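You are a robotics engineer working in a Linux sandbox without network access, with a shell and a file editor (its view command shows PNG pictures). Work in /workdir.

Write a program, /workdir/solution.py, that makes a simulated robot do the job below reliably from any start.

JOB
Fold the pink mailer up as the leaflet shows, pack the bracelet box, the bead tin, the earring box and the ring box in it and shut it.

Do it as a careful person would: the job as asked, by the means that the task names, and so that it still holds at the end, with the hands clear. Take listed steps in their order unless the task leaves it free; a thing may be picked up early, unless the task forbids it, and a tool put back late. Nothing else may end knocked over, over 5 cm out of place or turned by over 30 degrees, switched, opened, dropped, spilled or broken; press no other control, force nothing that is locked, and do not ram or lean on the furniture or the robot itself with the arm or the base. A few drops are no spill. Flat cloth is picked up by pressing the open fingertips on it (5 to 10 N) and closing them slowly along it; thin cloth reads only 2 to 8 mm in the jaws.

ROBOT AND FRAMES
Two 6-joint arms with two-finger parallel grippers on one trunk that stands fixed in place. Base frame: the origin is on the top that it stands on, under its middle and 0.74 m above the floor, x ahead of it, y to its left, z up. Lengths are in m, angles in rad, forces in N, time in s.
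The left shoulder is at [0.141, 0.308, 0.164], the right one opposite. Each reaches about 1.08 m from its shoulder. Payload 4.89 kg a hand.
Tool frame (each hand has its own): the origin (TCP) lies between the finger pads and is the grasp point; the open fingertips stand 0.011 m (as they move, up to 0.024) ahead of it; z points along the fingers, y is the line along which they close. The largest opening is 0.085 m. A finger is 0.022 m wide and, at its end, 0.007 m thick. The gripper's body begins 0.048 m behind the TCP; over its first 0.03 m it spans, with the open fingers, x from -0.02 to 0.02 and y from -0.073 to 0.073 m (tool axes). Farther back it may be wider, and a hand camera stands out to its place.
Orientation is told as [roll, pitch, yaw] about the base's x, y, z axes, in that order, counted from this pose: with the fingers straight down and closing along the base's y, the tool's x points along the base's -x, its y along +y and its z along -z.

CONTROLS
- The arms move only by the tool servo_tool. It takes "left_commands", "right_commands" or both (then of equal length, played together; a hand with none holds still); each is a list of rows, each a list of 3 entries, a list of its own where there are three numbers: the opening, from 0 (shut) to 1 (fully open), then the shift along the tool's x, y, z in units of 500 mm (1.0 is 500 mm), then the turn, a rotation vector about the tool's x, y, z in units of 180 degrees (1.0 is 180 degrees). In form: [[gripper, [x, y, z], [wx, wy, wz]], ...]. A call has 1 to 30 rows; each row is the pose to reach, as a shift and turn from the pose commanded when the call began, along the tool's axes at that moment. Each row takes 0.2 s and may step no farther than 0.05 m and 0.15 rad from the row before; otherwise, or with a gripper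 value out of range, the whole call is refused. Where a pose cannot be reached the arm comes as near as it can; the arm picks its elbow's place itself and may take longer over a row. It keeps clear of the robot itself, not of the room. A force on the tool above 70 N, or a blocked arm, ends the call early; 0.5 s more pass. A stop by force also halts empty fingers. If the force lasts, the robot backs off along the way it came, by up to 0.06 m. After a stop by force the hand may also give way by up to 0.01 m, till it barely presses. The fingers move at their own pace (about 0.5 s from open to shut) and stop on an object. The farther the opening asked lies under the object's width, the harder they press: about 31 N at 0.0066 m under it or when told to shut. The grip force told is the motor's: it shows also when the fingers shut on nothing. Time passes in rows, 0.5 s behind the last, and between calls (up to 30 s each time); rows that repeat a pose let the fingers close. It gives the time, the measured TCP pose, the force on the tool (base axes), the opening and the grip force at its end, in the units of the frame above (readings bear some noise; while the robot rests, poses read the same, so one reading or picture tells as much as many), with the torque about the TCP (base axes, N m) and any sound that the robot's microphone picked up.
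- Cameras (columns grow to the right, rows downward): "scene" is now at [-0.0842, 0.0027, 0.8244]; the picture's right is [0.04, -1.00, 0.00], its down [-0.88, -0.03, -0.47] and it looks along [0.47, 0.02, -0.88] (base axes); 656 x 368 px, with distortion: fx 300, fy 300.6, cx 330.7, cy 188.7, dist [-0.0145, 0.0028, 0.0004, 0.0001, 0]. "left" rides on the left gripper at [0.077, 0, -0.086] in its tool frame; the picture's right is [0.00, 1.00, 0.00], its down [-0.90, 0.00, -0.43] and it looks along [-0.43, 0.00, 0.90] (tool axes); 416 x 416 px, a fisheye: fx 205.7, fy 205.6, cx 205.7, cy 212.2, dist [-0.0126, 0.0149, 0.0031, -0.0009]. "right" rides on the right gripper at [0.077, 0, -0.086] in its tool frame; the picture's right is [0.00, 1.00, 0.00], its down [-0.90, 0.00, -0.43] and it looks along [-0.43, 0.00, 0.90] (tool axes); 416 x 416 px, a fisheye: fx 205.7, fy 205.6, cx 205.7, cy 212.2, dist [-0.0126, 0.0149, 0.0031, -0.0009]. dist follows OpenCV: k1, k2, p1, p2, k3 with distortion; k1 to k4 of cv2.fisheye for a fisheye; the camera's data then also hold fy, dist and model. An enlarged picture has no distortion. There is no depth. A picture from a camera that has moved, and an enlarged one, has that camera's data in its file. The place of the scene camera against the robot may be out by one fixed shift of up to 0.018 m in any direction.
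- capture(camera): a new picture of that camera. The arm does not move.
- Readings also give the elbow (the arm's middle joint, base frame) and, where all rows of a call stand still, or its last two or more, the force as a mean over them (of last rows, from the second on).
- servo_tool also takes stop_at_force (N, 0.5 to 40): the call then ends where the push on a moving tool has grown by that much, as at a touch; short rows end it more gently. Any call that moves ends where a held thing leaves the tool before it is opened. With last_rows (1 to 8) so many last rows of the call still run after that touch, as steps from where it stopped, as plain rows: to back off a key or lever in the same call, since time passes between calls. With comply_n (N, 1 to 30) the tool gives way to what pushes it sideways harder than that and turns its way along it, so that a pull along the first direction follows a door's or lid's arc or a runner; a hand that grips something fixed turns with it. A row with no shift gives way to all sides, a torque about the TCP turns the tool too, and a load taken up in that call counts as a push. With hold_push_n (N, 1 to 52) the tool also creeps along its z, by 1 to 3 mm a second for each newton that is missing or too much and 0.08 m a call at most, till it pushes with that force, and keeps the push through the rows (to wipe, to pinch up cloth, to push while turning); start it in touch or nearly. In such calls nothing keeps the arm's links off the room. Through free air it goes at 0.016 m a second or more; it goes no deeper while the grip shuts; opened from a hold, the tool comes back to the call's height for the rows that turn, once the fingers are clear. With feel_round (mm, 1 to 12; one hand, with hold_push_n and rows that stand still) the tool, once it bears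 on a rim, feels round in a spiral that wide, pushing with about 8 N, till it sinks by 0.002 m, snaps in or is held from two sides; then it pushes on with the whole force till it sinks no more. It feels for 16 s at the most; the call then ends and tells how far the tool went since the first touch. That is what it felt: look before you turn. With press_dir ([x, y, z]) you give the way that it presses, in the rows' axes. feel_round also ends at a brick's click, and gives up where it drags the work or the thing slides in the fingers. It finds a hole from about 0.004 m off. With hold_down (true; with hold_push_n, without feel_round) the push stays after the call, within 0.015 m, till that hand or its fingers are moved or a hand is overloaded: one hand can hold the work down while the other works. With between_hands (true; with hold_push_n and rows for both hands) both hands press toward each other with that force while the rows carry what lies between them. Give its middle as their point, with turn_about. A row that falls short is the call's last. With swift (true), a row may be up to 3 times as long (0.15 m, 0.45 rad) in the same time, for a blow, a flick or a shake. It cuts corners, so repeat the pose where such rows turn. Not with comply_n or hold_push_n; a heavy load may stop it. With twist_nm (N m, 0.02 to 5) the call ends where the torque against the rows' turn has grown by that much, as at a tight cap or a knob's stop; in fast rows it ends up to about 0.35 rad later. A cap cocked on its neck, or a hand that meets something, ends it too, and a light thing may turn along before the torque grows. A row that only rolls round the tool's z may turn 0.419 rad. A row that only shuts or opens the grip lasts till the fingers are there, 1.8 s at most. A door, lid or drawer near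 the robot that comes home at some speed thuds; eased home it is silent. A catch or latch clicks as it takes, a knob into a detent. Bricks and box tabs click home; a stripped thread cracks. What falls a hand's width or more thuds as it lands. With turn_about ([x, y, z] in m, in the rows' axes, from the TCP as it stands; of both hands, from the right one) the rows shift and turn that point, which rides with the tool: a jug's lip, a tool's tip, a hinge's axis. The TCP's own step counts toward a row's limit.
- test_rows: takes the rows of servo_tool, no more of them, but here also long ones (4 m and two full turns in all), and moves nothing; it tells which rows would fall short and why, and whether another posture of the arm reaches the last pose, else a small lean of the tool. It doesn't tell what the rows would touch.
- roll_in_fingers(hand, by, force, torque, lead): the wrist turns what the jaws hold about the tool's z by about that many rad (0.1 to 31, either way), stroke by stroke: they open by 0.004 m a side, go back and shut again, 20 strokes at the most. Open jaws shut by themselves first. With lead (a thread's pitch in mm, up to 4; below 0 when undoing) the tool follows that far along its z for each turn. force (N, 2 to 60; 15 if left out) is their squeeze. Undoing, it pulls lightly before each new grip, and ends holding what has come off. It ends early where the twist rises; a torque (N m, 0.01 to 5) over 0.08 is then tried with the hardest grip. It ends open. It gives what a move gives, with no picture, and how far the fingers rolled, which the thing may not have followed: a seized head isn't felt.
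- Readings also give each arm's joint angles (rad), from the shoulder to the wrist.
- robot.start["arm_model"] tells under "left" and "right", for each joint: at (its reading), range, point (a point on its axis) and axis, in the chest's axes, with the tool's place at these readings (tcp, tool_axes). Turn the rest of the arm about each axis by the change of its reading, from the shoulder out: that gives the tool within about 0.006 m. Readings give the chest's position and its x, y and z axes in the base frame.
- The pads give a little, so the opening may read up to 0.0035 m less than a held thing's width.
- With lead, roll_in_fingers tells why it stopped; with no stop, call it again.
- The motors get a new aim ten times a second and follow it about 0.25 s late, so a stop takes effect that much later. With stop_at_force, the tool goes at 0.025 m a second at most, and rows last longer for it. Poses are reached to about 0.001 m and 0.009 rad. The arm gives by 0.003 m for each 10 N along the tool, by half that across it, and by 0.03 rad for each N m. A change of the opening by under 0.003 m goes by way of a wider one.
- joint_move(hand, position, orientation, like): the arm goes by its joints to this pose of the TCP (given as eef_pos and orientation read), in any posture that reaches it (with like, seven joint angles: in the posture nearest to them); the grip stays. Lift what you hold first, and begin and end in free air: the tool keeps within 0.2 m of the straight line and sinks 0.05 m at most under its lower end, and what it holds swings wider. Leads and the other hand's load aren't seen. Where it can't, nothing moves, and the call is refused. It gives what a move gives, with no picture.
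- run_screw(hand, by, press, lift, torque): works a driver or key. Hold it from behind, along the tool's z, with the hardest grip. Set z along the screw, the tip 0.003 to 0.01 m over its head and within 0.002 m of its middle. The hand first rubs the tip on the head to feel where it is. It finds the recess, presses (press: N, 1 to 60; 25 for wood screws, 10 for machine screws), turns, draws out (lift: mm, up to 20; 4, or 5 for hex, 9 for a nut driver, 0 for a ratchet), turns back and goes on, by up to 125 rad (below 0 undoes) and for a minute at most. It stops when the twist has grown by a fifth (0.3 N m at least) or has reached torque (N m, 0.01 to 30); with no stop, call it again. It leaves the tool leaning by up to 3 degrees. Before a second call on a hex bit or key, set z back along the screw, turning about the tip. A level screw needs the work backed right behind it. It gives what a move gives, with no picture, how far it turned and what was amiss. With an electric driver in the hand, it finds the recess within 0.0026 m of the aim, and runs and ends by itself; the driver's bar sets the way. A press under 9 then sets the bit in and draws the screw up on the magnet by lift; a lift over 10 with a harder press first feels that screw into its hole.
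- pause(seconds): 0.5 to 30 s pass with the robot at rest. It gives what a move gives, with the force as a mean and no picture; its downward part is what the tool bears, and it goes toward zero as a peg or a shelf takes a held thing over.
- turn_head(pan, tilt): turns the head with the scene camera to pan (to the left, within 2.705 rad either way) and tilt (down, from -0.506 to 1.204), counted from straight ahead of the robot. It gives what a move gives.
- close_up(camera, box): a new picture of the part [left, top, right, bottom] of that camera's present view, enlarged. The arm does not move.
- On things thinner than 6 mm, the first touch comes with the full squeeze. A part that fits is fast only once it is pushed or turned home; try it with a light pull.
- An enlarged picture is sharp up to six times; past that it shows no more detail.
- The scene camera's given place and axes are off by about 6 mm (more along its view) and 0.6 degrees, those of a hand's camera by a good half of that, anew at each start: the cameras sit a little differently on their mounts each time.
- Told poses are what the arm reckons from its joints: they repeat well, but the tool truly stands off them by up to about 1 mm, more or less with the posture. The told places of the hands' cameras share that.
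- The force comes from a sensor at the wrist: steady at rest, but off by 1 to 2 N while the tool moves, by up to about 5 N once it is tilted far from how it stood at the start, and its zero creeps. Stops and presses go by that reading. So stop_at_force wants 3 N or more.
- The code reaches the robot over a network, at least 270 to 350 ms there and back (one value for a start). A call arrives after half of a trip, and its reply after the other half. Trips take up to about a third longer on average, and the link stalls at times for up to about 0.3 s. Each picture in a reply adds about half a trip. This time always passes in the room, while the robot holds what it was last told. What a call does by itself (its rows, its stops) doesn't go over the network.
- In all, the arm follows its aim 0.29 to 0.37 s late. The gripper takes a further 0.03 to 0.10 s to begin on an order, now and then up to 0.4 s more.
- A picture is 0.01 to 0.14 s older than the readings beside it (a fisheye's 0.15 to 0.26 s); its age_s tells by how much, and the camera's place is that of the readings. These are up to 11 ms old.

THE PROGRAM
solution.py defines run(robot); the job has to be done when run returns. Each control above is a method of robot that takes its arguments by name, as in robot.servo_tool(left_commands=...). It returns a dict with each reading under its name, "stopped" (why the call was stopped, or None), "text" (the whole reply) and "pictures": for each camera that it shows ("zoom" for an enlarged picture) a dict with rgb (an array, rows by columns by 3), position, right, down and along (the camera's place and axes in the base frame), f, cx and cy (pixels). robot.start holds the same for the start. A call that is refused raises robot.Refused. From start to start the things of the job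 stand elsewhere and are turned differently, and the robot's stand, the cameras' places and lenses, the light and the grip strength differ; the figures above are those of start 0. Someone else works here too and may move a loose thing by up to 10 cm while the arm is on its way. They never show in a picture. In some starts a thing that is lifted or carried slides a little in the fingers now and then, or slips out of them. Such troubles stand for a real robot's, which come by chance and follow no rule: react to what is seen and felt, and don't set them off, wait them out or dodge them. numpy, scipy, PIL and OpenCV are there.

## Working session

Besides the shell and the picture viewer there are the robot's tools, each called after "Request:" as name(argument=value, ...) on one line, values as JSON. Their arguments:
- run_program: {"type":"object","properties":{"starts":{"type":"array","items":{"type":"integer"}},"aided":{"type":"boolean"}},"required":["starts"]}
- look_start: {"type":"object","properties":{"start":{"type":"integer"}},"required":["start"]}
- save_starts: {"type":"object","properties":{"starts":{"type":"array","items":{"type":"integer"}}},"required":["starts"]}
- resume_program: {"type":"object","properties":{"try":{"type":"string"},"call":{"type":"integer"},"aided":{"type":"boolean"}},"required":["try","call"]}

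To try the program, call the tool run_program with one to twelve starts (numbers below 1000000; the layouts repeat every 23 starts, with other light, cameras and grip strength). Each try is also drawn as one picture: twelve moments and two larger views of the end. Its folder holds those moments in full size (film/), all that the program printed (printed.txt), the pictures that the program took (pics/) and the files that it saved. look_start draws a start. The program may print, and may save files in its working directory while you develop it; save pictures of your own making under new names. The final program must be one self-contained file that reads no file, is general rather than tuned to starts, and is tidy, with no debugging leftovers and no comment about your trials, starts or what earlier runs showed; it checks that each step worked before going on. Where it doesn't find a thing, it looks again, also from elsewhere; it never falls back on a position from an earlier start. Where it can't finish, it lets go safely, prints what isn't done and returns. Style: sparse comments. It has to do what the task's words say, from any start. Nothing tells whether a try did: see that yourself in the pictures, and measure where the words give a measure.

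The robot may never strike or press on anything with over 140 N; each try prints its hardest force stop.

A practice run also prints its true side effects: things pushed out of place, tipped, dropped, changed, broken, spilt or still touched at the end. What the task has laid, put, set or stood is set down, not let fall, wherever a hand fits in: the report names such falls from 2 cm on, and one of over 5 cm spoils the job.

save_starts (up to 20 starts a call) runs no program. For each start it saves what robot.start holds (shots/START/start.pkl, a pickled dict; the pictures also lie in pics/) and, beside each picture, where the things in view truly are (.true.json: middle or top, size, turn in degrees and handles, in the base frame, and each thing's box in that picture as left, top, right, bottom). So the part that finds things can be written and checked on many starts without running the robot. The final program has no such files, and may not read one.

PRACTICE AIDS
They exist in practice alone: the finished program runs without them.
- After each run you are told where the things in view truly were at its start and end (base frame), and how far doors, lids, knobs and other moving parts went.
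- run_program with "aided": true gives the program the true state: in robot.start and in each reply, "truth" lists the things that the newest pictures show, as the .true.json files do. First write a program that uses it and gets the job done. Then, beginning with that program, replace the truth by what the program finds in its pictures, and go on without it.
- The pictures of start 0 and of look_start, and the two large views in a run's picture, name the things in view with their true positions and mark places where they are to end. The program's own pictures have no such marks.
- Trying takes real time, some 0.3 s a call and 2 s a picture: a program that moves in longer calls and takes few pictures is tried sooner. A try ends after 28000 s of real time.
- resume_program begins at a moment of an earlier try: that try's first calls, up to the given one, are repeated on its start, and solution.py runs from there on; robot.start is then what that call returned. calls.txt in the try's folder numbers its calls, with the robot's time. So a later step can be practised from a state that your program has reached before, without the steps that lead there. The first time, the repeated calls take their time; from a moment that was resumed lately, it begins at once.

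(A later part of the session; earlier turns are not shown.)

```bash
cd /workdir && cat src/a_geometry.py src/b_mailer.py src/c_motion.py
```

```text
"""Folds the pink mailer, packs the four things in it and shuts it. Lengths are in mm, angles in degrees."""
import cv2
import numpy as np
from scipy import ndimage, optimize, sparse
from scipy.spatial import cKDTree
from scipy.spatial.transform import Rotation

HANDS = ('left', 'right')
OTHER = {'left': 'right', 'right': 'left'}
X, Y, Z = np.eye(3)
DOWN = np.diag([-1., 1., -1.])
FLIP_Y = np.array([1., -1., 1.])


class Failed(Exception):
    """A step cannot be done."""


def sin(a):
    return np.sin(np.radians(a))


def cos(a):
    return np.cos(np.radians(a))


def atan2(y, x):
    return np.degrees(np.arctan2(y, x))


def wrap(a, period=360):
    return (a + period / 2) % period - period / 2


def about(axis, a):
    """Rotations by the angles a about the x, y or z axis."""
    i, j = (axis + 1) % 3, (axis + 2) % 3
    R = np.zeros(np.shape(a) + (3, 3))
    R[..., axis, axis] = 1
    R[..., i, i] = R[..., j, j] = cos(a)
    R[..., j, i] = sin(a)
    R[..., i, j] = -sin(a)
    return R


def rx(a):
    return about(0, a)


def ry(a):
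    return about(1, a)


def rz(a):
    return about(2, a)


def rotvec(R):
    return cv2.Rodrigues(np.ascontiguousarray(R))[0].ravel()


def tool(camera, lean=0, toward=0):
    """Fingers down, the camera toward one azimuth and the wrist leaning toward another."""
    return rz(toward) @ ry(lean) @ rz(camera - toward + 180) @ DOWN


def tip_ahead(opening):
    return np.sqrt(57.15 ** 2 - (opening / 2 - 6) ** 2) - 32.83


class Pose:
    """A hand's fingertips, axes and opening."""

    def __init__(self, tip, R, opening=0):
        self.tip, self.R, self.opening = np.asarray(tip, float), R, opening

    @property
    def tcp(self):
        return self.tip - tip_ahead(self.opening) * self.R[:, 2]

    def shifted(self, x=0, y=0, z=0):
        return Pose(self.tip + (x, y, z), self.R, self.opening)

    def at(self, z):
        return self.shifted(z=z - self.tip[2])

    def opened(self, opening):
        return Pose(self.tip, self.R, opening)

    def mirrored(self, sx=1, sy=1):
        s = np.array([sx, sy, 1.])
        return Pose(self.tip * s, s[:, None] * self.R * (1, sx * sy, 1), self.opening)

    def placed(self, place):
        """From the frame that lies at place (x, y, yaw) to the frame around it."""
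        R = rz(place[2])
        return Pose(R @ self.tip + (place[0], place[1], 0), R @ self.R, self.opening)

    def seen_from(self, place):
        return self.shifted(-place[0], -place[1]).placed((0, 0, -place[2]))

    def toward(self, other, u):
        turn = cv2.Rodrigues(u * rotvec(self.R.T @ other.R))[0]
        return Pose(self.tip + u * (other.tip - self.tip), self.R @ turn,
                    self.opening + u * (other.opening - self.opening))


def to_base(points, place):
    return np.asarray(points, float) @ rz(place[2]).T + (place[0], place[1], 0)


def to_local(points, place):
    return (np.asarray(points, float) - (place[0], place[1], 0)) @ rz(place[2])


def line(a, b, spacing):
    a, b = np.asarray(a, float), np.asarray(b, float)
    return np.linspace(a, b, int(np.ceil(np.linalg.norm(b - a) / spacing)) + 1)


def in_steps(poses, step, turn=8):
    """The poses after the first, with more between them."""
    out = []
    for a, b in zip(poses, poses[1:]):
        angle = np.degrees(np.linalg.norm(rotvec(a.R.T @ b.R)))
        way = max(np.linalg.norm(b.tip - a.tip), np.linalg.norm(b.tcp - a.tcp) * min(1, step / 40))
        n = int(np.ceil(max(way / step, angle / turn, abs(b.opening - a.opening) / min(30, 1.5 * step), 0.5) - 1e-6))
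        out += [a.toward(b, i / n) for i in range(1, n + 1)]
    return out


# The arms. The left one mirrors the right.

ARM_BASE = np.array([60., -420., 164.])
TOOL_ZERO = np.array([[-1., 0, 0], [0, 0, 1], [0, 1, 0]])
JOINT_MIN = np.array([-170, -95, 2, -66, 15, -175])
JOINT_MAX = np.array([170, 112, 164, 273, 165, 175])


def links(hand, q):
    """Points along the arm and the axes of its links, for rows of joint angles."""
    R1 = rz(q[:, 0])
    upper, lower = (R1 @ ry(q[:, 1]))[..., 2], (R1 @ ry(q[:, 1] + q[:, 2]))[..., 2]
    R4 = R1 @ ry(q[:, 1] + q[:, 2] - q[:, 3])
    R = R4 @ rx(-q[:, 4]) @ ry(q[:, 5]) @ TOOL_ZERO
    side, cross = R1[..., 1], R4[..., 0]
    shoulder = ARM_BASE + 138 * side
    elbow = ARM_BASE + 7 * side + 425 * upper
    forearm = elbow + 392 * lower
    wrist = forearm + 127 * side + 100 * cross
    parts = [shoulder, elbow, forearm, wrist, side, upper, lower, cross]
    if hand == 'left':
        return [p * FLIP_Y for p in parts] + [FLIP_Y[:, None] * R * FLIP_Y]
    return parts + [R]


def forward(hand, q, opening):
    parts = links(hand, q)
    return [Pose(wrist + (242 + tip_ahead(w)) * R[:, 2], R, w)
            for wrist, R, w in zip(parts[3], parts[-1], np.broadcast_to(opening, len(q)))]


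def inverse(hand, tcp, R):
    """Rows of joint angles with the elbow up; nan where a pose is out of reach."""
    if hand == 'left':
        tcp, R = tcp * FLIP_Y, FLIP_Y[:, None] * R * FLIP_Y
    w = tcp - 242 * R[..., 2] - ARM_BASE
    with np.errstate(invalid='ignore'):
        out = np.sqrt(w[:, 0] ** 2 + w[:, 1] ** 2 - 134 ** 2)
        q1 = wrap(atan2(w[:, 1], w[:, 0]) - atan2(134, out))
        R = rz(-q1) @ R
        q5 = np.degrees(np.arccos(np.clip(R[:, 1, 2], -1, 1)))
        pitch = atan2(-R[:, 0, 2], -R[:, 2, 2])
        a, b = out - 100 * cos(pitch), w[:, 2] + 100 * sin(pitch)
        q3 = np.degrees(np.arccos((a * a + b * b - 425 ** 2 - 392 ** 2) / (2 * 425 * 392)))
    q2 = atan2(a, b) - atan2(392 * sin(q3), 425 + 392 * cos(q3))
    E = rx(q5) @ ry(-pitch) @ R @ TOOL_ZERO.T
    return np.stack([q1, q2, q3, q2 + q3 - pitch, q5, atan2(E[:, 0, 2], E[:, 0, 0])], -1)


def joints(hand, poses):
    return inverse(hand, np.array([p.tcp for p in poses]), np.array([p.R for p in poses]))


# Balls that fill an arm: (place along the link, radius).
SHOULDER = [(-60, 62), (-20, 62), (20, 62)]
UPPER_ARM = [(s, 52) for s in range(70, 400, 50)]
ELBOW = [(20, 57), (80, 57), (140, 57)]
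FOREARM = [(s, 41) for s in range(60, 380, 40)]
WRIST_1 = [(s, 42) for s in (-20, 15, 50, 85, 120)]
WRIST_2 = [(-122, 42), (-78, 42), (-38, 42)]
BARREL = [(s, 41) for s in (-20, 10, 45, 80, 110, 135)]
MOUNTS = [((-38, 0, -96), 22), ((80, 0, -96), 22), ((52, 0, -110), 12), ((0, 20, -65), 22), ((0, -20, -65), 22)]
FINGER = [(4, 8, 11), (5, 24, 12), (16, 46, 17)]
ARM_BALLS = SHOULDER + UPPER_ARM + ELBOW + FOREARM + WRIST_1 + WRIST_2 + BARREL
RADII = np.array([b[-1] for b in ARM_BALLS + MOUNTS] + 2 * [18] + 2 * [f[-1] for f in FINGER], float)
INBOARD = len(SHOULDER + UPPER_ARM)
OUTBOARD = len(SHOULDER + UPPER_ARM + ELBOW + FOREARM + WRIST_1)
GRIPPER = len(ARM_BALLS) - 3
FINGERS = len(RADII) - 2 * len(FINGER)


def balls(hand, q, opening):
    shoulder, elbow, forearm, wrist, side, upper, lower, cross, R = links(hand, q)
    w = np.broadcast_to(opening, len(q))[:, None]
    along, across = R[..., 2], R[..., 1]
    tcp = wrist + 242 * along
    out = [start + s * way for group, start, way in (
        (SHOULDER, shoulder, side), (UPPER_ARM, shoulder, upper), (ELBOW, elbow, side), (FOREARM, elbow, lower),
        (WRIST_1, forearm, side), (WRIST_2, wrist, cross), (BARREL, wrist, along)) for s, _ in group]
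    out += [tcp + R @ np.array(p, float) for p, _ in MOUNTS]
    out += [tcp + s * (45 + 0.15 * w) * across - 55 * along for s in (1, -1)]
    out += [tcp + s * (w / 2 + y) * across + (tip_ahead(w) - z) * along for s in (1, -1) for y, z, _ in FINGER]
    return np.stack(out, 1)


def gaps(a, radii_a, b, radii_b):
    """For each row, the least gap between two sets of balls."""
    square = (a * a).sum(-1)[..., :, None] + (b * b).sum(-1)[..., None, :] - 2 * a @ np.swapaxes(b, -1, -2)
    return (np.sqrt(np.maximum(square, 0)) - radii_a[:, None] - radii_b).min((-1, -2))


POST = [(line((0, 0, 10), (0, 0, 40), 15), 47), (line((-50, 0, 80), (50, 0, 80), 20), 28),
        (line((20, 0, 100), (-130, 0, 800), 25), 26), (line((-100, 0, 820), (-84, 0, 824), 20), 55)]
POST_BALLS = np.vstack([p for p, _ in POST])
POST_RADII = np.concatenate([np.full(len(p), r, float) for p, r in POST])
PEDESTAL = {hand: line((60, y, 20), (60, y, 184), 45) for hand, y in zip(HANDS, (420, -420))}
PEDESTAL_RADII = np.array([75., 62, 62, 62, 62])


# The mailer, in its own frame: x to its right, y toward the lid.

def rectangle(x0, x1, y0, y1):
    return [(x0, y0), (x1, y0), (x1, y1), (x0, y1)]


def cut_blank():
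    """name: (parent, outline, a point of the crease, its direction), parents first."""
    ear = [(83.5, 57.4), (131, 57.6), (135, 62), (135, 100), (110, 114), (83.5, 116.5)]
    wing = [(78, 120), (88, 122), (97, 127), (108, 136), (120, 149), (131, 167), (131, 204.5), (78, 223)]
    tuck = [(-73, 227.6), (73, 227.6), (73, 268), (68, 279), (57, 284.6), (-57, 284.6), (-68, 279), (-73, 268)]
    notch = [(10.5 * cos(a), 10.5 * sin(a) - 117.7) for a in range(0, 181, 30)]
    front = [(-83.5, -56), (83.5, -56), (83.5, -117.7)] + notch + [(-83.5, -117.7)]
    panels = {'base': (None, rectangle(-85.8, 85.8, -56, 56), (0, 0), X),
              'front': ('base', front, (0, -56), -X),
              'back': ('base', rectangle(-83.5, 83.5, 56, 118), (0, 56), X),
              'lid': ('back', rectangle(-78, 78, 118, 227.6), (0, 118), X),
              'tuck': ('lid', tuck, (0, 227.6), X)}
    for s in (1, -1):
        for name, parent, outline, x in (
                ('front ear', 'front', [(x, -y) for x, y in ear], 83.5), ('back ear', 'back', ear, 83.5),
                ('wing', 'lid', wing, 78), ('outer', 'base', rectangle(85.8, 147.8, -56.6, 56.6), 85.8),
                ('top', ('outer', s), rectangle(147.8, 152.8, -54.5, 54.5), 147.8),
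                ('inner', ('top', s), [(152.8, -54.5), (213.7, -52), (213.7, 52), (152.8, 54.5)], 152.8)):
            panels[name, s] = (parent, [(s * x, y) for x, y in outline], (s * x, 0), -s * Y)
    return panels


PANELS = cut_blank()


def panel_frames(angles):
    frames = {None: (np.eye(3), Z * 0.9)}
    for name, (parent, _, point, axis) in PANELS.items():
        R, t = frames[parent]
        turn = cv2.Rodrigues(np.radians(angles.get(name, 0)) * axis)[0]
        point = np.append(point, 0)
        frames[name] = (R @ turn, t + R @ (point - turn @ point))
    return frames


def outlines(angles):
    frames = panel_frames(angles)
    return {name: np.array(PANELS[name][1]) @ frames[name][0][:, :2].T + frames[name][1] for name in PANELS}


def filled(outline, spacing=14):
    outline = np.array(outline, np.float32)
    rim = np.vstack([line(a, b, spacing)[:-1] for a, b in zip(outline, np.roll(outline, -1, 0))])
    grid = np.stack(np.meshgrid(*map(np.arange, outline.min(0), outline.max(0), (spacing, spacing))), -1).reshape(-1, 2)
    return np.vstack([rim] + [p for p in grid if cv2.pointPolygonTest(outline, tuple(map(float, p)), True) > 4])


PANEL_POINTS = {name: filled(panel[1]) for name, panel in PANELS.items()}


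def surface(angles):
    frames = panel_frames(angles)
    return np.vstack([points @ frames[name][0][:, :2].T + frames[name][1] for name, points in PANEL_POINTS.items()])


# Moving the arms.

def own_room(hand, q, B):
    """For each row, the room to spare against the joints' ends, the arm itself, the post and the table."""
    outer, radii = B[:, OUTBOARD - 5:], RADII[OUTBOARD - 5:]
    room = np.min([
        10 * np.minimum(q - JOINT_MIN, JOINT_MAX - q).min(1),
        gaps(outer, radii, B[:, :INBOARD], RADII[:INBOARD]) - 30,
        gaps(outer, radii, PEDESTAL[hand], PEDESTAL_RADII) - 28,
        gaps(B, RADII, POST_BALLS, POST_RADII) - 16,
        (B[:, :GRIPPER, 2] - RADII[:GRIPPER]).min(1) - 40], 0)
    return np.nan_to_num(room, nan=-999)


def room_to(tree, B, radii=RADII):
    distance = tree.query(np.nan_to_num(B), distance_upper_bound=160)[0]
    return (np.minimum(distance, 160) - radii).min(-1)


def room_between(A, B):
    """Arm against arm; two grippers may come closer than the links."""
    return np.minimum.reduce([gaps(A[:, :GRIPPER], RADII[:GRIPPER], B, RADII) - 22,
                              gaps(A, RADII, B[:, :GRIPPER], RADII[:GRIPPER]) - 22,
                              gaps(A[:, GRIPPER:], RADII[GRIPPER:], B[:, GRIPPER:], RADII[GRIPPER:]) - 4])


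def joint_line(a, b):
    return np.linspace(a, b, int(np.ceil(np.abs((b - a) * (2, 2, 2, 1, 1, 0.7)).max() / 4)) + 2)


class Arms:
    def __init__(self, robot):
        self.robot, self.reply = robot, robot.start
        self.aim = {hand: self.pose(hand) for hand in HANDS}
        self.random = np.random.default_rng(0)

    def call(self, control, **arguments):
        reply = getattr(self.robot, control)(**arguments)
        if 'left_eef_pos' in reply:
            self.reply = reply
        return reply

    def pose(self, hand):
        R = Rotation.from_euler('xyz', self.reply[hand + '_orientation']).as_matrix() @ DOWN
        opening = np.clip(1000 * self.reply[hand + '_grip_width'], 0, 85)
        return Pose(1000 * np.array(self.reply[hand + '_eef_pos']) + tip_ahead(opening) * R[:, 2], R, opening)

    def force(self, hand):
        return np.array(self.reply[hand + '_wrist_force'])

    def balls(self, hand):
        return balls(hand, joints(hand, [self.aim[hand]]), self.aim[hand].opening)

    def play(self, paths, **options):
        """Plays rows of poses for one hand or both. Returns what the microphone and the stops told."""
        count = max(map(len, paths.values()))
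        paths = {hand: path + path[-1:] * (count - len(path)) for hand, path in paths.items()}
        text, done = '', 0
        while done < count:
            rows = {hand: [] for hand in paths}
            for i in range(done, min(count, done + 30)):
                turns = {hand: rotvec(self.aim[hand].R.T @ path[i].R) for hand, path in paths.items()}
                if max(map(np.linalg.norm, turns.values())) > 2.4:
                    break
                for hand, path in paths.items():
                    shift = self.aim[hand].R.T @ (path[i].tcp - self.aim[hand].tcp) / 500
                    grip = float(np.clip(path[i].opening / 85, 0, 1))
                    rows[hand].append([grip, shift.tolist(), (turns[hand] / np.pi).tolist()])
                done = i + 1
            reply = self.call('servo_tool', **{hand + '_commands': r for hand, r in rows.items()}, **options)
            text += reply['text']
            for hand, path in paths.items():
                self.aim[hand] = path[done - 1]
            if reply['stopped'] or 'out of reach' in reply['text']:
                for hand in HANDS if reply['stopped'] else paths:
                    now, opening = self.pose(hand), self.aim[hand].opening
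                    self.aim[hand] = Pose(now.tcp + tip_ahead(opening) * now.R[:, 2], now.R, opening)
                if 'left the tool' in text:
                    rest = {hand: path[int(reply['stopped'].split()[3]) - 1 + done - len(rows[hand]):]
                            for hand, path in paths.items()}
                    return text + self.play({hand: in_steps([self.aim[hand]] + path, 48, 8.5) for hand, path in rest.items()})
                if reply['stopped'] and 'stop_at_force' in options:
                    break
                raise Failed('a move fell short: %s' % (reply['stopped'] or 'out of reach'))
        return text

    def move(self, hand, poses, step=40, turn=8, **options):
        return self.play({hand: in_steps([self.aim[hand]] + list(poses), step, turn)}, **options)

    def route(self, hand, goal, obstacles, other):
        """Joint angles of a free way to the goal, or None."""
        def room(q):
            B = balls(hand, q, opening)
            return np.min([own_room(hand, q, B), room_between(B, other) - 6, room_to(obstacles, B) - 14], 0)

        def free(a, b):
            return room(joint_line(a, b)).min() > least

        def length(*q):
            return sum(np.linalg.norm((b - a) * (1, 1, 1, 0.6, 0.6, 0.35)) for a, b in zip(q, q[1:]))

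        start = self.aim[hand]
        opening = max(start.opening, goal.opening)
        a, b = joints(hand, [start, goal])
        least = min(0, room(np.array([a, b])).min() - 3)
        if least < -40:
            return None
        if free(a, b):
            return [a, b]
        above = [joints(hand, [p.at(max(z, p.tip[2])) for z in (150, 220, 300)]) for p in (start, goal)]
        middle = np.vstack(above + [(a + b) / 2])
        middle = middle[np.isfinite(middle).all(1)]
        for spread in (0, 12, 25, 40):
            picks = middle[self.random.integers(len(middle), size=60)]
            vias = picks + spread * self.random.normal(size=picks.shape) if spread else middle
            vias = vias[room(vias) > 0]
            firsts, lasts = [v for v in vias if free(a, v)], [v for v in vias if free(v, b)]
            ways = sorted(([a, u, v, b] for u in firsts for v in lasts), key=lambda way: length(*way))
            for way in ways[:60]:
                if free(way[1], way[2]):
                    return way
        return None

    def rows_along(self, hand, way, opening):
        q = np.vstack([np.linspace(a, b, int(np.abs(b - a).max() * 2) + 2) for a, b in zip(way, way[1:])])
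        poses = forward(hand, q, np.linspace(self.aim[hand].opening, opening, len(q)))
        rows = [self.aim[hand]]
        for before, pose in zip(poses, poses[1:]):
            if np.linalg.norm(pose.tcp - rows[-1].tcp) > 48 or np.linalg.norm(rotvec(rows[-1].R.T @ pose.R)) > 0.147:
                rows.append(before)
        return rows[1:] + poses[-1:]

    def travel(self, hand, goal, obstacles):
        way = self.route(hand, goal, obstacles, self.balls(OTHER[hand]))
        if way is None:
            raise Failed('no free way for the %s arm' % hand)
        self.play({hand: self.rows_along(hand, way, goal.opening)})
```

```bash
cd /workdir && cat src/d_steps.py src/e_plan.py dev/plan.py dev/world.py
```

```text
# What the hands do, in the mailer's frame. A flap's strokes are written with x pointing outward.

class Way:
    """Strokes (row length, poses) of the working hand. With an edge, the first stroke ends just above that edge."""

    def __init__(self, strokes, edge=False):
        self.strokes, self.edge = strokes, edge
        self.poses = [p for _, poses in strokes for p in poses]

    def mapped(self, change):
        return Way([(step, [change(p) for p in poses]) for step, poses in self.strokes], self.edge)

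    def turned(self, yaw):
        return self.mapped(lambda p: p.placed((0, 0, yaw)))

    def mirrored(self, sx=1, sy=1):
        return self.mapped(lambda p: p.mirrored(sx, sy))

    def offset(self, y):
        return self.mapped(lambda p: p.shifted(y=y))


def face(x, z, lean, camera, opening=51, roll=0, yaw=0):
    """Fingers with their narrow sides toward the card, placed by the lower edge of those sides."""
    R = ry(lean) @ rz(yaw) @ rx(roll)
    return Pose(np.array([x, 0, z]) + 11 * R[:, 0], R @ tool(camera), opening)


def behind(crease, radius, angle, lean, camera, opening=51):
    return face(crease + radius * cos(angle), radius * sin(angle), lean, camera, opening)


def catch(crease, length, camera, slack):
    """One finger lifts the flap's edge by friction, the other gets under it, and both follow it up."""
    x = crease + length

    def walk(dx, roll, yaw):
        return face(x + dx + 30 * sin(abs(yaw)), 30 * sin(roll), 0, camera, 51, roll, yaw)

    rise = []
    for height, lean in ((10, 3), (16, 9), (24, 15), (34, 21), (46, 25), (0.5 * length + 12, 25), (0.7 * length + 4, 25)):
        angle = np.degrees(np.arcsin(min(height, 0.7 * length + 4) / length))
        radius = length - 1.2 - slack * (angle / 45) ** 1.3
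        rise.append(face(crease + radius * cos(angle) + 1.57 - 6 * sin(lean), radius * sin(angle) - 6 * cos(lean), lean, camera, yaw=-3))
    return [(40, [walk(-14, 0, 3).at(60), walk(-14, 0, 3).at(5)]),
            (10, 2 * [walk(-1.2, 0, 3)] + [walk(-1.3, 3, 3)] + 2 * [walk(-1.5, 6, 3)] + [walk(-1.4, 6, 0)]
             + 2 * [walk(-1.5, 6, -3)] + rise[:5]), (14, rise[5:])]


def front_way(camera, lean):
    return Way(catch(56, 61.7, camera, 0) + [
        (10, [behind(56, r, a, l, camera) for r, a, l in ((50, 62, 27), (48, 90, lean), (48, 118, lean), (48, 138, lean))]),
        (25, [face(50, 56, lean, camera), face(72, 100, lean, camera)])], True).turned(-90)


def lid_way(camera):
    return Way(catch(56, 228.6, camera, 6) + [
        (25, [behind(56, r, a, 25, camera) for r, a in ((214, 58), (212, 72), (212, 90), (212, 104), (212, 116), (212, 100), (214, 84), (255, 80))])],
        True).turned(90)


def back_way(camera):
    """The shut fingers go in under the lid, so that the wall is pushed and not the lid."""
    def tips(*poses):
        return [face(x, z, lean, camera, 0) for x, z, lean in poses]

    return Way([(30, tips((285, 135, 28), (245, 62, 28))),
                (20, tips((195, 34, 38), (152, 20, 48), (120, 22, 50))),
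                (10, tips((96, 32, 50), (78, 44, 48), (56, 50, 45), (30, 43, 45), (16, 31, 45))),
                (30, tips((50, 50, 45), (120, 55, 45), (185, 110, 35), (240, 190, 28)))]).turned(90)


def ear_way(camera, lean, toward):
    """For the right back ear."""
    def tip(x, y, z):
        return Pose((x, y, z), tool(camera, lean, toward))

    entry = tip(120, 96, 15)
    leave = tip(100, 8, 20)
    return Way([(30, [entry.shifted(*(-60 * entry.R[:, 2] + 12 * Y)), entry]),
                (12, [tip(114, 60, 15), tip(104, 25, 15), tip(78, 17, 17), tip(56, 25, 17)]),
                (25, [tip(75, 8, 18), leave, leave.shifted(*(-70 * leave.R[:, 2]))])])


def jaw(x, z, opening, lean, camera):
    """Jaws across the side wall, placed by the inner finger's tip."""
    return Pose(np.array([x, 0, z]) + opening / 2 * ry(lean) @ X, tool(camera, lean, 0), opening)


def side_way(camera, roll_camera):
    shut = Pose((83.3, 0, 30), tool(roll_camera))
    return Way(catch(85.8, 129.9, camera, 14) + [
        (14, [behind(85.8, 108, a, 25, camera) for a in (60, 75, 88)]),
        (30, [behind(85.8, 108, 88, 25, camera, 0), jaw(97, 105, 0, 25, roll_camera), jaw(97, 105, 50, 25, roll_camera)]),
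        (10, [jaw(72, 92, 50, 25, roll_camera), jaw(50, 72, 42, 25, roll_camera)]),
        (8, [jaw(52, 50, 36, 15, roll_camera)]), (6, [jaw(62, 35, 25, 5, roll_camera)]),
        (6, [jaw(79, 30, 8, 0, roll_camera)] + 3 * [shut]),
        (25, [shut.opened(25), shut.opened(25).at(100)])], True)


class Task:
    """A piece of work: the ways to do it, the other hand's ways to hold the work down, the shapes that the card takes."""

    def __init__(self, name, ways, holds, shapes, after):
        self.name, self.ways, self.holds, self.shapes, self.after = name, ways, holds, shapes, after


def holds(x, y, *attitudes):
    return [Pose((x, y, 0), tool(*attitude)) for attitude in attitudes]


def folding_tasks():
    tasks = [Task('front wall', [front_way(camera, lean).mapped(lambda p: p.shifted(x))
                                 for x in (0, 44, -44) for camera in (0, 180) for lean in (25, 42)],
                  holds(0, 40, (90, 22, 90), (90, 4, 90), (30, 25, 60), (150, 25, 120)),
                  [{'front': 45}, {'front': 90}], {'front': 72}),
             Task('lid', [lid_way(camera).mapped(lambda p: p.shifted(x)) for x in (0, 18, -18) for camera in (0, 180)],
                  holds(0, -25, (-90, 28, -90)) + holds(35, -25, (-70, 35, -55)) + holds(-35, -25, (-110, 35, -125)),
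                  [{'back': a} for a in (15, 35, 60, 90, 115)], {'back': 48, 'lid': 6}),
             Task('back wall', [back_way(camera).mapped(lambda p: p.shifted(x)) for x in (0, 45, -45) for camera in (90, -90)],
                  holds(0, -28, (-90, 14, -90)) + holds(25, -28, (-90, 26, -32)) + holds(-25, -28, (-90, 26, -148)),
                  [{'back': 90}, {'back': 140, 'lid': -40}], {'back': 72, 'lid': -15})]
    for s in (1, -1):
        aside = [p.mirrored(s) for p in holds(-25, 0, (180, 15, 180), (-135, 20, -150), (-90, 18, 180), (135, 28, 165))]
        name = 'right ' if s > 0 else 'left '
        front = [ear_way(*a).mirrored(s, -1) for a in ((0, 25, 0), (-45, 15, -45), (90, 20, 0), (-30, 0, 0), (150, 0, 0))]
        back = [ear_way(*a).mirrored(s) for a in ((-45, 30, -45), (-60, 25, -20), (-90, 25, -60), (-135, 22, -70), (0, 40, 0))]
        sides = [side_way(camera, roll).mirrored(s) for camera, roll in ((0, -90), (180, -90))]
        tasks += [Task(name + 'front ear', front, aside, [{('front ear', s): -10}], {('front ear', s): 73}),
                  Task(name + 'back ear', back, aside, [{('back ear', s): -10}], {('back ear', s): 73}),
                  Task(name + 'side wall', sides, aside, [{('outer', s): a} for a in (15, 40, 65, 90)],
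                       {(part, s): 90 for part in ('outer', 'top', 'inner', 'front ear', 'back ear')})]
    return tasks


# Where the mailer has to lie for a piece of work, and how it gets there.

FIXED_BALLS = np.vstack([POST_BALLS[:18], *PEDESTAL.values()])
FIXED_RADII = np.concatenate([POST_RADII[:18], PEDESTAL_RADII, PEDESTAL_RADII])


def spread(points, places):
    return (rz(places[:, 2])[:, None] @ points[..., None])[..., 0] + (places * (1, 1, 0))[:, None]


def rim(shapes):
    points = np.vstack([line(a, b, 30)[:-1] for shape in shapes for outline in outlines(shape).values()
                        for a, b in zip(outline, np.roll(outline, -1, 0))])
    outward = np.argsort(-np.hypot(points[:, 0], points[:, 1]))
    return points[outward[np.unique(np.round(points[outward] / 22 + (0, 0, 0.35)), axis=0, return_index=True)[1]]]


def thinned(poses):
    kept = poses[:1]
    for pose, following in zip(poses[1:], poses[2:]):
        if max(np.linalg.norm(following.tip - kept[-1].tip), np.abs(following.R - kept[-1].R).max() * 200) > 70:
            kept.append(pose)
    return kept + poses[1:][-1:]


def grip(x, camera, lean, wall=72):
    """On the front wall, which stands at the angle wall."""
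    R = rx(90 - wall) @ tool(camera, lean, 0)
    return Pose((x, -56 - 28 * cos(wall), 0.9 + 28 * sin(wall)), R)


class Planner:
    def __init__(self, things, table):
        """things: points on what stands on the table. table: its sides, as rows of (nx, ny, offset) with n inward."""
        self.things, self.tree, self.table = things, cKDTree(things), table

    def inside_table(self, points):
        return (points[..., :2] @ self.table[:, :2].T - self.table[:, 2]).min((-1, -2))

    def card_room(self, shapes, places):
        points = rim(shapes)
        room = self.inside_table(spread(np.array(rectangle(-70, 70, -56, 56)) @ np.eye(3)[:2], places))
        raised = points[:, 2] > 8
        for part in np.array_split(np.arange(len(places)), len(places) // 400 + 1):
            part = part[room[part] > -20]
            P = spread(points, places[part])
            room[part] = np.minimum(room[part], room_to(self.tree, P, 6))
            if raised.any():
                room[part] = np.minimum(room[part], gaps(P[:, raised], np.zeros(raised.sum()), FIXED_BALLS, FIXED_RADII))
        return room

    def arm_room(self, hand, poses, places):
        """For each place, the arm's least room at these poses, its joint angles and its balls."""
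        R = rz(places[:, 2])[:, None] @ np.array([p.R for p in poses])
        q = inverse(hand, spread(np.array([p.tcp for p in poses]), places).reshape(-1, 3), R.reshape(-1, 3, 3))
        B = balls(hand, q, np.tile([p.opening for p in poses], len(places)))
        room = np.minimum(own_room(hand, q, B), room_to(self.tree, B[:, OUTBOARD:], RADII[OUTBOARD:]) - 3)
        q, B = q.reshape(len(places), -1, 6), B.reshape(len(places), len(poses), -1, 3)
        flips = np.abs(np.diff(q, axis=1)).max((1, 2), initial=0) > 170
        return np.where(flips, -999, room.reshape(len(places), -1).min(1)), q, B

    def rate(self, task, shape, places, hands=HANDS):
        """For each place, the best room for the task and the (hand, way, hold) that gives it."""
        limit = np.minimum(self.card_room([shape] + [{**shape, **s} for s in task.shapes], places), 25)
        best, choice = np.full(len(places), -20.), [None] * len(places)
        for hand in hands:
            todo = np.flatnonzero(limit > best)
            if not len(todo):
                break
            holding = [self.arm_room(OTHER[hand], [hold], places[todo]) for hold in task.holds]
            cap = np.minimum(limit[todo], np.max([h[0] for h in holding], 0))
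            for rank, way in enumerate(task.ways):
                poses = thinned(way.poses)
                i = np.flatnonzero(cap > best[todo] + 2)
                for probe in (poses[-1:], poses[:1], poses):
                    if len(i):
                        room, _, B = self.arm_room(hand, probe, places[todo[i]])
                        keep = room > best[todo[i]] + 2
                        i, room, B = i[keep], room[keep], B[keep]
                if way.edge and len(i):
                    room = np.minimum(room, self.inside_table(spread(poses[0].tip[None], places[todo[i]])) + 30)
                for hold, (held, _, H) in zip(task.holds, holding) if len(i) else ():
                    both = np.minimum(np.minimum(room, held[i]), limit[todo[i]])
                    k = np.flatnonzero(both > best[todo[i]] + 2)
                    both[k] = np.minimum(both[k], room_between(B[k], H[i[k]]).min(1))
                    for j in k[both[k] > best[todo[i[k]]] + 2]:
                        best[todo[i[j]]], choice[todo[i[j]]] = both[j], (hand, way, hold)
        return best, choice

    def carries(self, shape, place, grips):
        """Places that the mailer can be slid to: the places, their costs, and a function that gives (hand, grip, path)."""
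        size = np.array([29, 29, 37])
        index = np.stack(np.meshgrid(*map(np.arange, size), indexing='ij'), -1).reshape(-1, 3)
        places = place + (index - size // 2) * (20, 20, 10)
        home = len(places) // 2
        room = np.full(len(places), -999.)
        near = (np.hypot(*(places - place)[:, :2].T) < 285) & (np.hypot(places[:, 0], places[:, 1]) > 100) & (places[:, 0] > -20)
        room[near] = self.card_room([shape], places[near])
        room[home] = max(room[home], -20)
        free = np.flatnonzero(room >= min(3, room[home] - 1))
        pairs = cKDTree(index[free]).query_pairs(1.01, np.inf, output_type='ndarray')
        length = np.linalg.norm((places[free[pairs[:, 0]]] - places[free[pairs[:, 1]]]) * (1, 1, 2), axis=1)
        start, found = np.searchsorted(free, home), []
        for hand in HANDS:
            for pose in grips:
                if self.arm_room(hand, [pose.opened(34).shifted(*(-70 * pose.R[:, 2])), pose.opened(34)], place[None])[0] < 0:
                    continue
                arm, q, _ = self.arm_room(hand, [pose.opened(34)], places[free])
                tight = np.minimum(arm, np.maximum(room[free], 0) + 3)
                a, b = pairs.T
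                ok = (np.minimum(arm[a], arm[b]) >= min(3, arm[start])) & (np.abs(q[a, 0, 5] - q[b, 0, 5]) < 90)
                weight = length * (1 + 2 * np.clip(1 - np.minimum(tight[a], tight[b]) / 20, 0, 1))
                graph = sparse.coo_matrix((weight[ok], (a[ok], b[ok])), (len(free), len(free)))
                found.append((hand, pose, *sparse.csgraph.dijkstra(graph, False, start, True)))
        if not found:
            raise Failed('no hand can take the mailer')
        cost = np.array([f[2] for f in found])

        def carry(i):
            hand, pose, _, before = found[cost[:, i].argmin()]
            path = [i]
            while path[-1] != start:
                path.append(before[path[-1]])
            return hand, pose, places[free[path[::-1]]]

        return places[free], cost.min(0), carry

    def new_place(self, tasks, shape, place, grips):
        """The carry to a near place that suits the first task and as many of the next ones as it can."""
        places, cost, carry = self.carries(shape, place, grips)
        order = np.argsort(cost)[:np.isfinite(cost).sum()]
        good, room = order[:0], np.full(len(places), 25.)
        for part in np.array_split(order, len(order) // 400 + 1):
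            room[part] = self.rate(tasks[0], shape, places[part])[0]
            good = np.append(good, part[room[part] > 1])
            if (room[good] > 8).sum() > 150:
                break
        if not len(good):
            raise Failed('found no place for the ' + tasks[0].name)
        count = np.zeros(len(places))
        left = good
        for done, task in zip(tasks, tasks[1:]):
            shape = {**shape, **done.after}
            left = left[self.rate(task, shape, places[left])[0] > 5]
            count[left] += 1
            if not len(left):
                break
        return carry(good[np.argmax(25 * np.minimum(room[good], 14) + 90 * count[good] - 0.5 * cost[good])])
"""planning only, on the true layouts"""
import sys,json,time,glob; import numpy as np
exec(''.join(open(f).read() for f in sorted(glob.glob('/workdir/src/[a-e]_*.py'))))
def truth(s):
    T={}
    for c in ('scene','left','right'):
        for t in json.load(open(f'/workdir/shots/{s}/pics/000_{c}.true.json'))['things']: T[t['name']]=t
    return T
exec(open('/workdir/dev/world.py').read())
if __name__=='__main__':
  for s in map(int,sys.argv[1:]):
    t0=time.time(); place,P=world(truth(s)); tasks=folding_tasks(); shape={}; out='%d %s'%(s,place.astype(int))
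    try:
      for i,t in enumerate(tasks):
        r,c=P.rate(t,shape,place[None])
        if r[0]<2 and i:
            h,g,path=P.new_place(tasks[i:],shape,place,[grip(x,cam,l) for cam in (0,180) for x,l in ((0,0),(45,22),(-45,-22))]); place=path[-1]; out+='\n    carry %s %d->%s'%(h[0],len(path),place.astype(int))
            r,c=P.rate(t,shape,place[None])
        out+=' %s:%s%d%d(%d)'%(''.join(w[0] for w in t.name.split()),*((c[0][0][0],t.ways.index(c[0][1]),t.holds.index(c[0][2])) if c[0] else ('-',0,0)),r[0]); shape.update(t.after)
    except Failed as e: out+=' FAILED %s'%e
    print(out,'%.0fs'%(time.time()-t0),flush=True)
def world(T):
    m=T['pink mailer']; place=np.array([m['centre'][0]*1e3,m['centre'][1]*1e3,m['yaw']]); A=place[1]>0
    a,b=[np.array(T[n]['centre'])*1e3 for n in ('bracelet box','ring box')]; c=(a+b)/2; tray=(c[0],c[1],atan2(*(b-a)[1::-1]))
    G=lambda *r:np.stack(np.meshgrid(*r),-1).reshape(-1,len(r))
    P=[to_base(G(np.linspace(-160,160,33),np.linspace(-65,65,14),[0,12]),tray),to_base(G(np.linspace(-145,145,30),np.linspace(-38,38,8),[28]),tray)]
    if 'mailer leaflet' in T: l=T['mailer leaflet']; lp=(l['centre'][0]*1e3,l['centre'][1]*1e3,l['yaw'])
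    else: lp=(-200,-140,90)
    U=G(np.linspace(-150,150,31),np.linspace(0,1,30)); P.append(to_base(np.c_[U[:,0],-96+U[:,1]*150,265*U[:,1]],lp))
    if A: P.append(G(np.linspace(490,680,12),np.linspace(-315,-100,12),[30,100]))
    return place,Planner(np.vstack(P),np.array([[1,0,-70],[-1,0,-680]] if A else [[1,0,-370],[-1,0,-380]],float))
```

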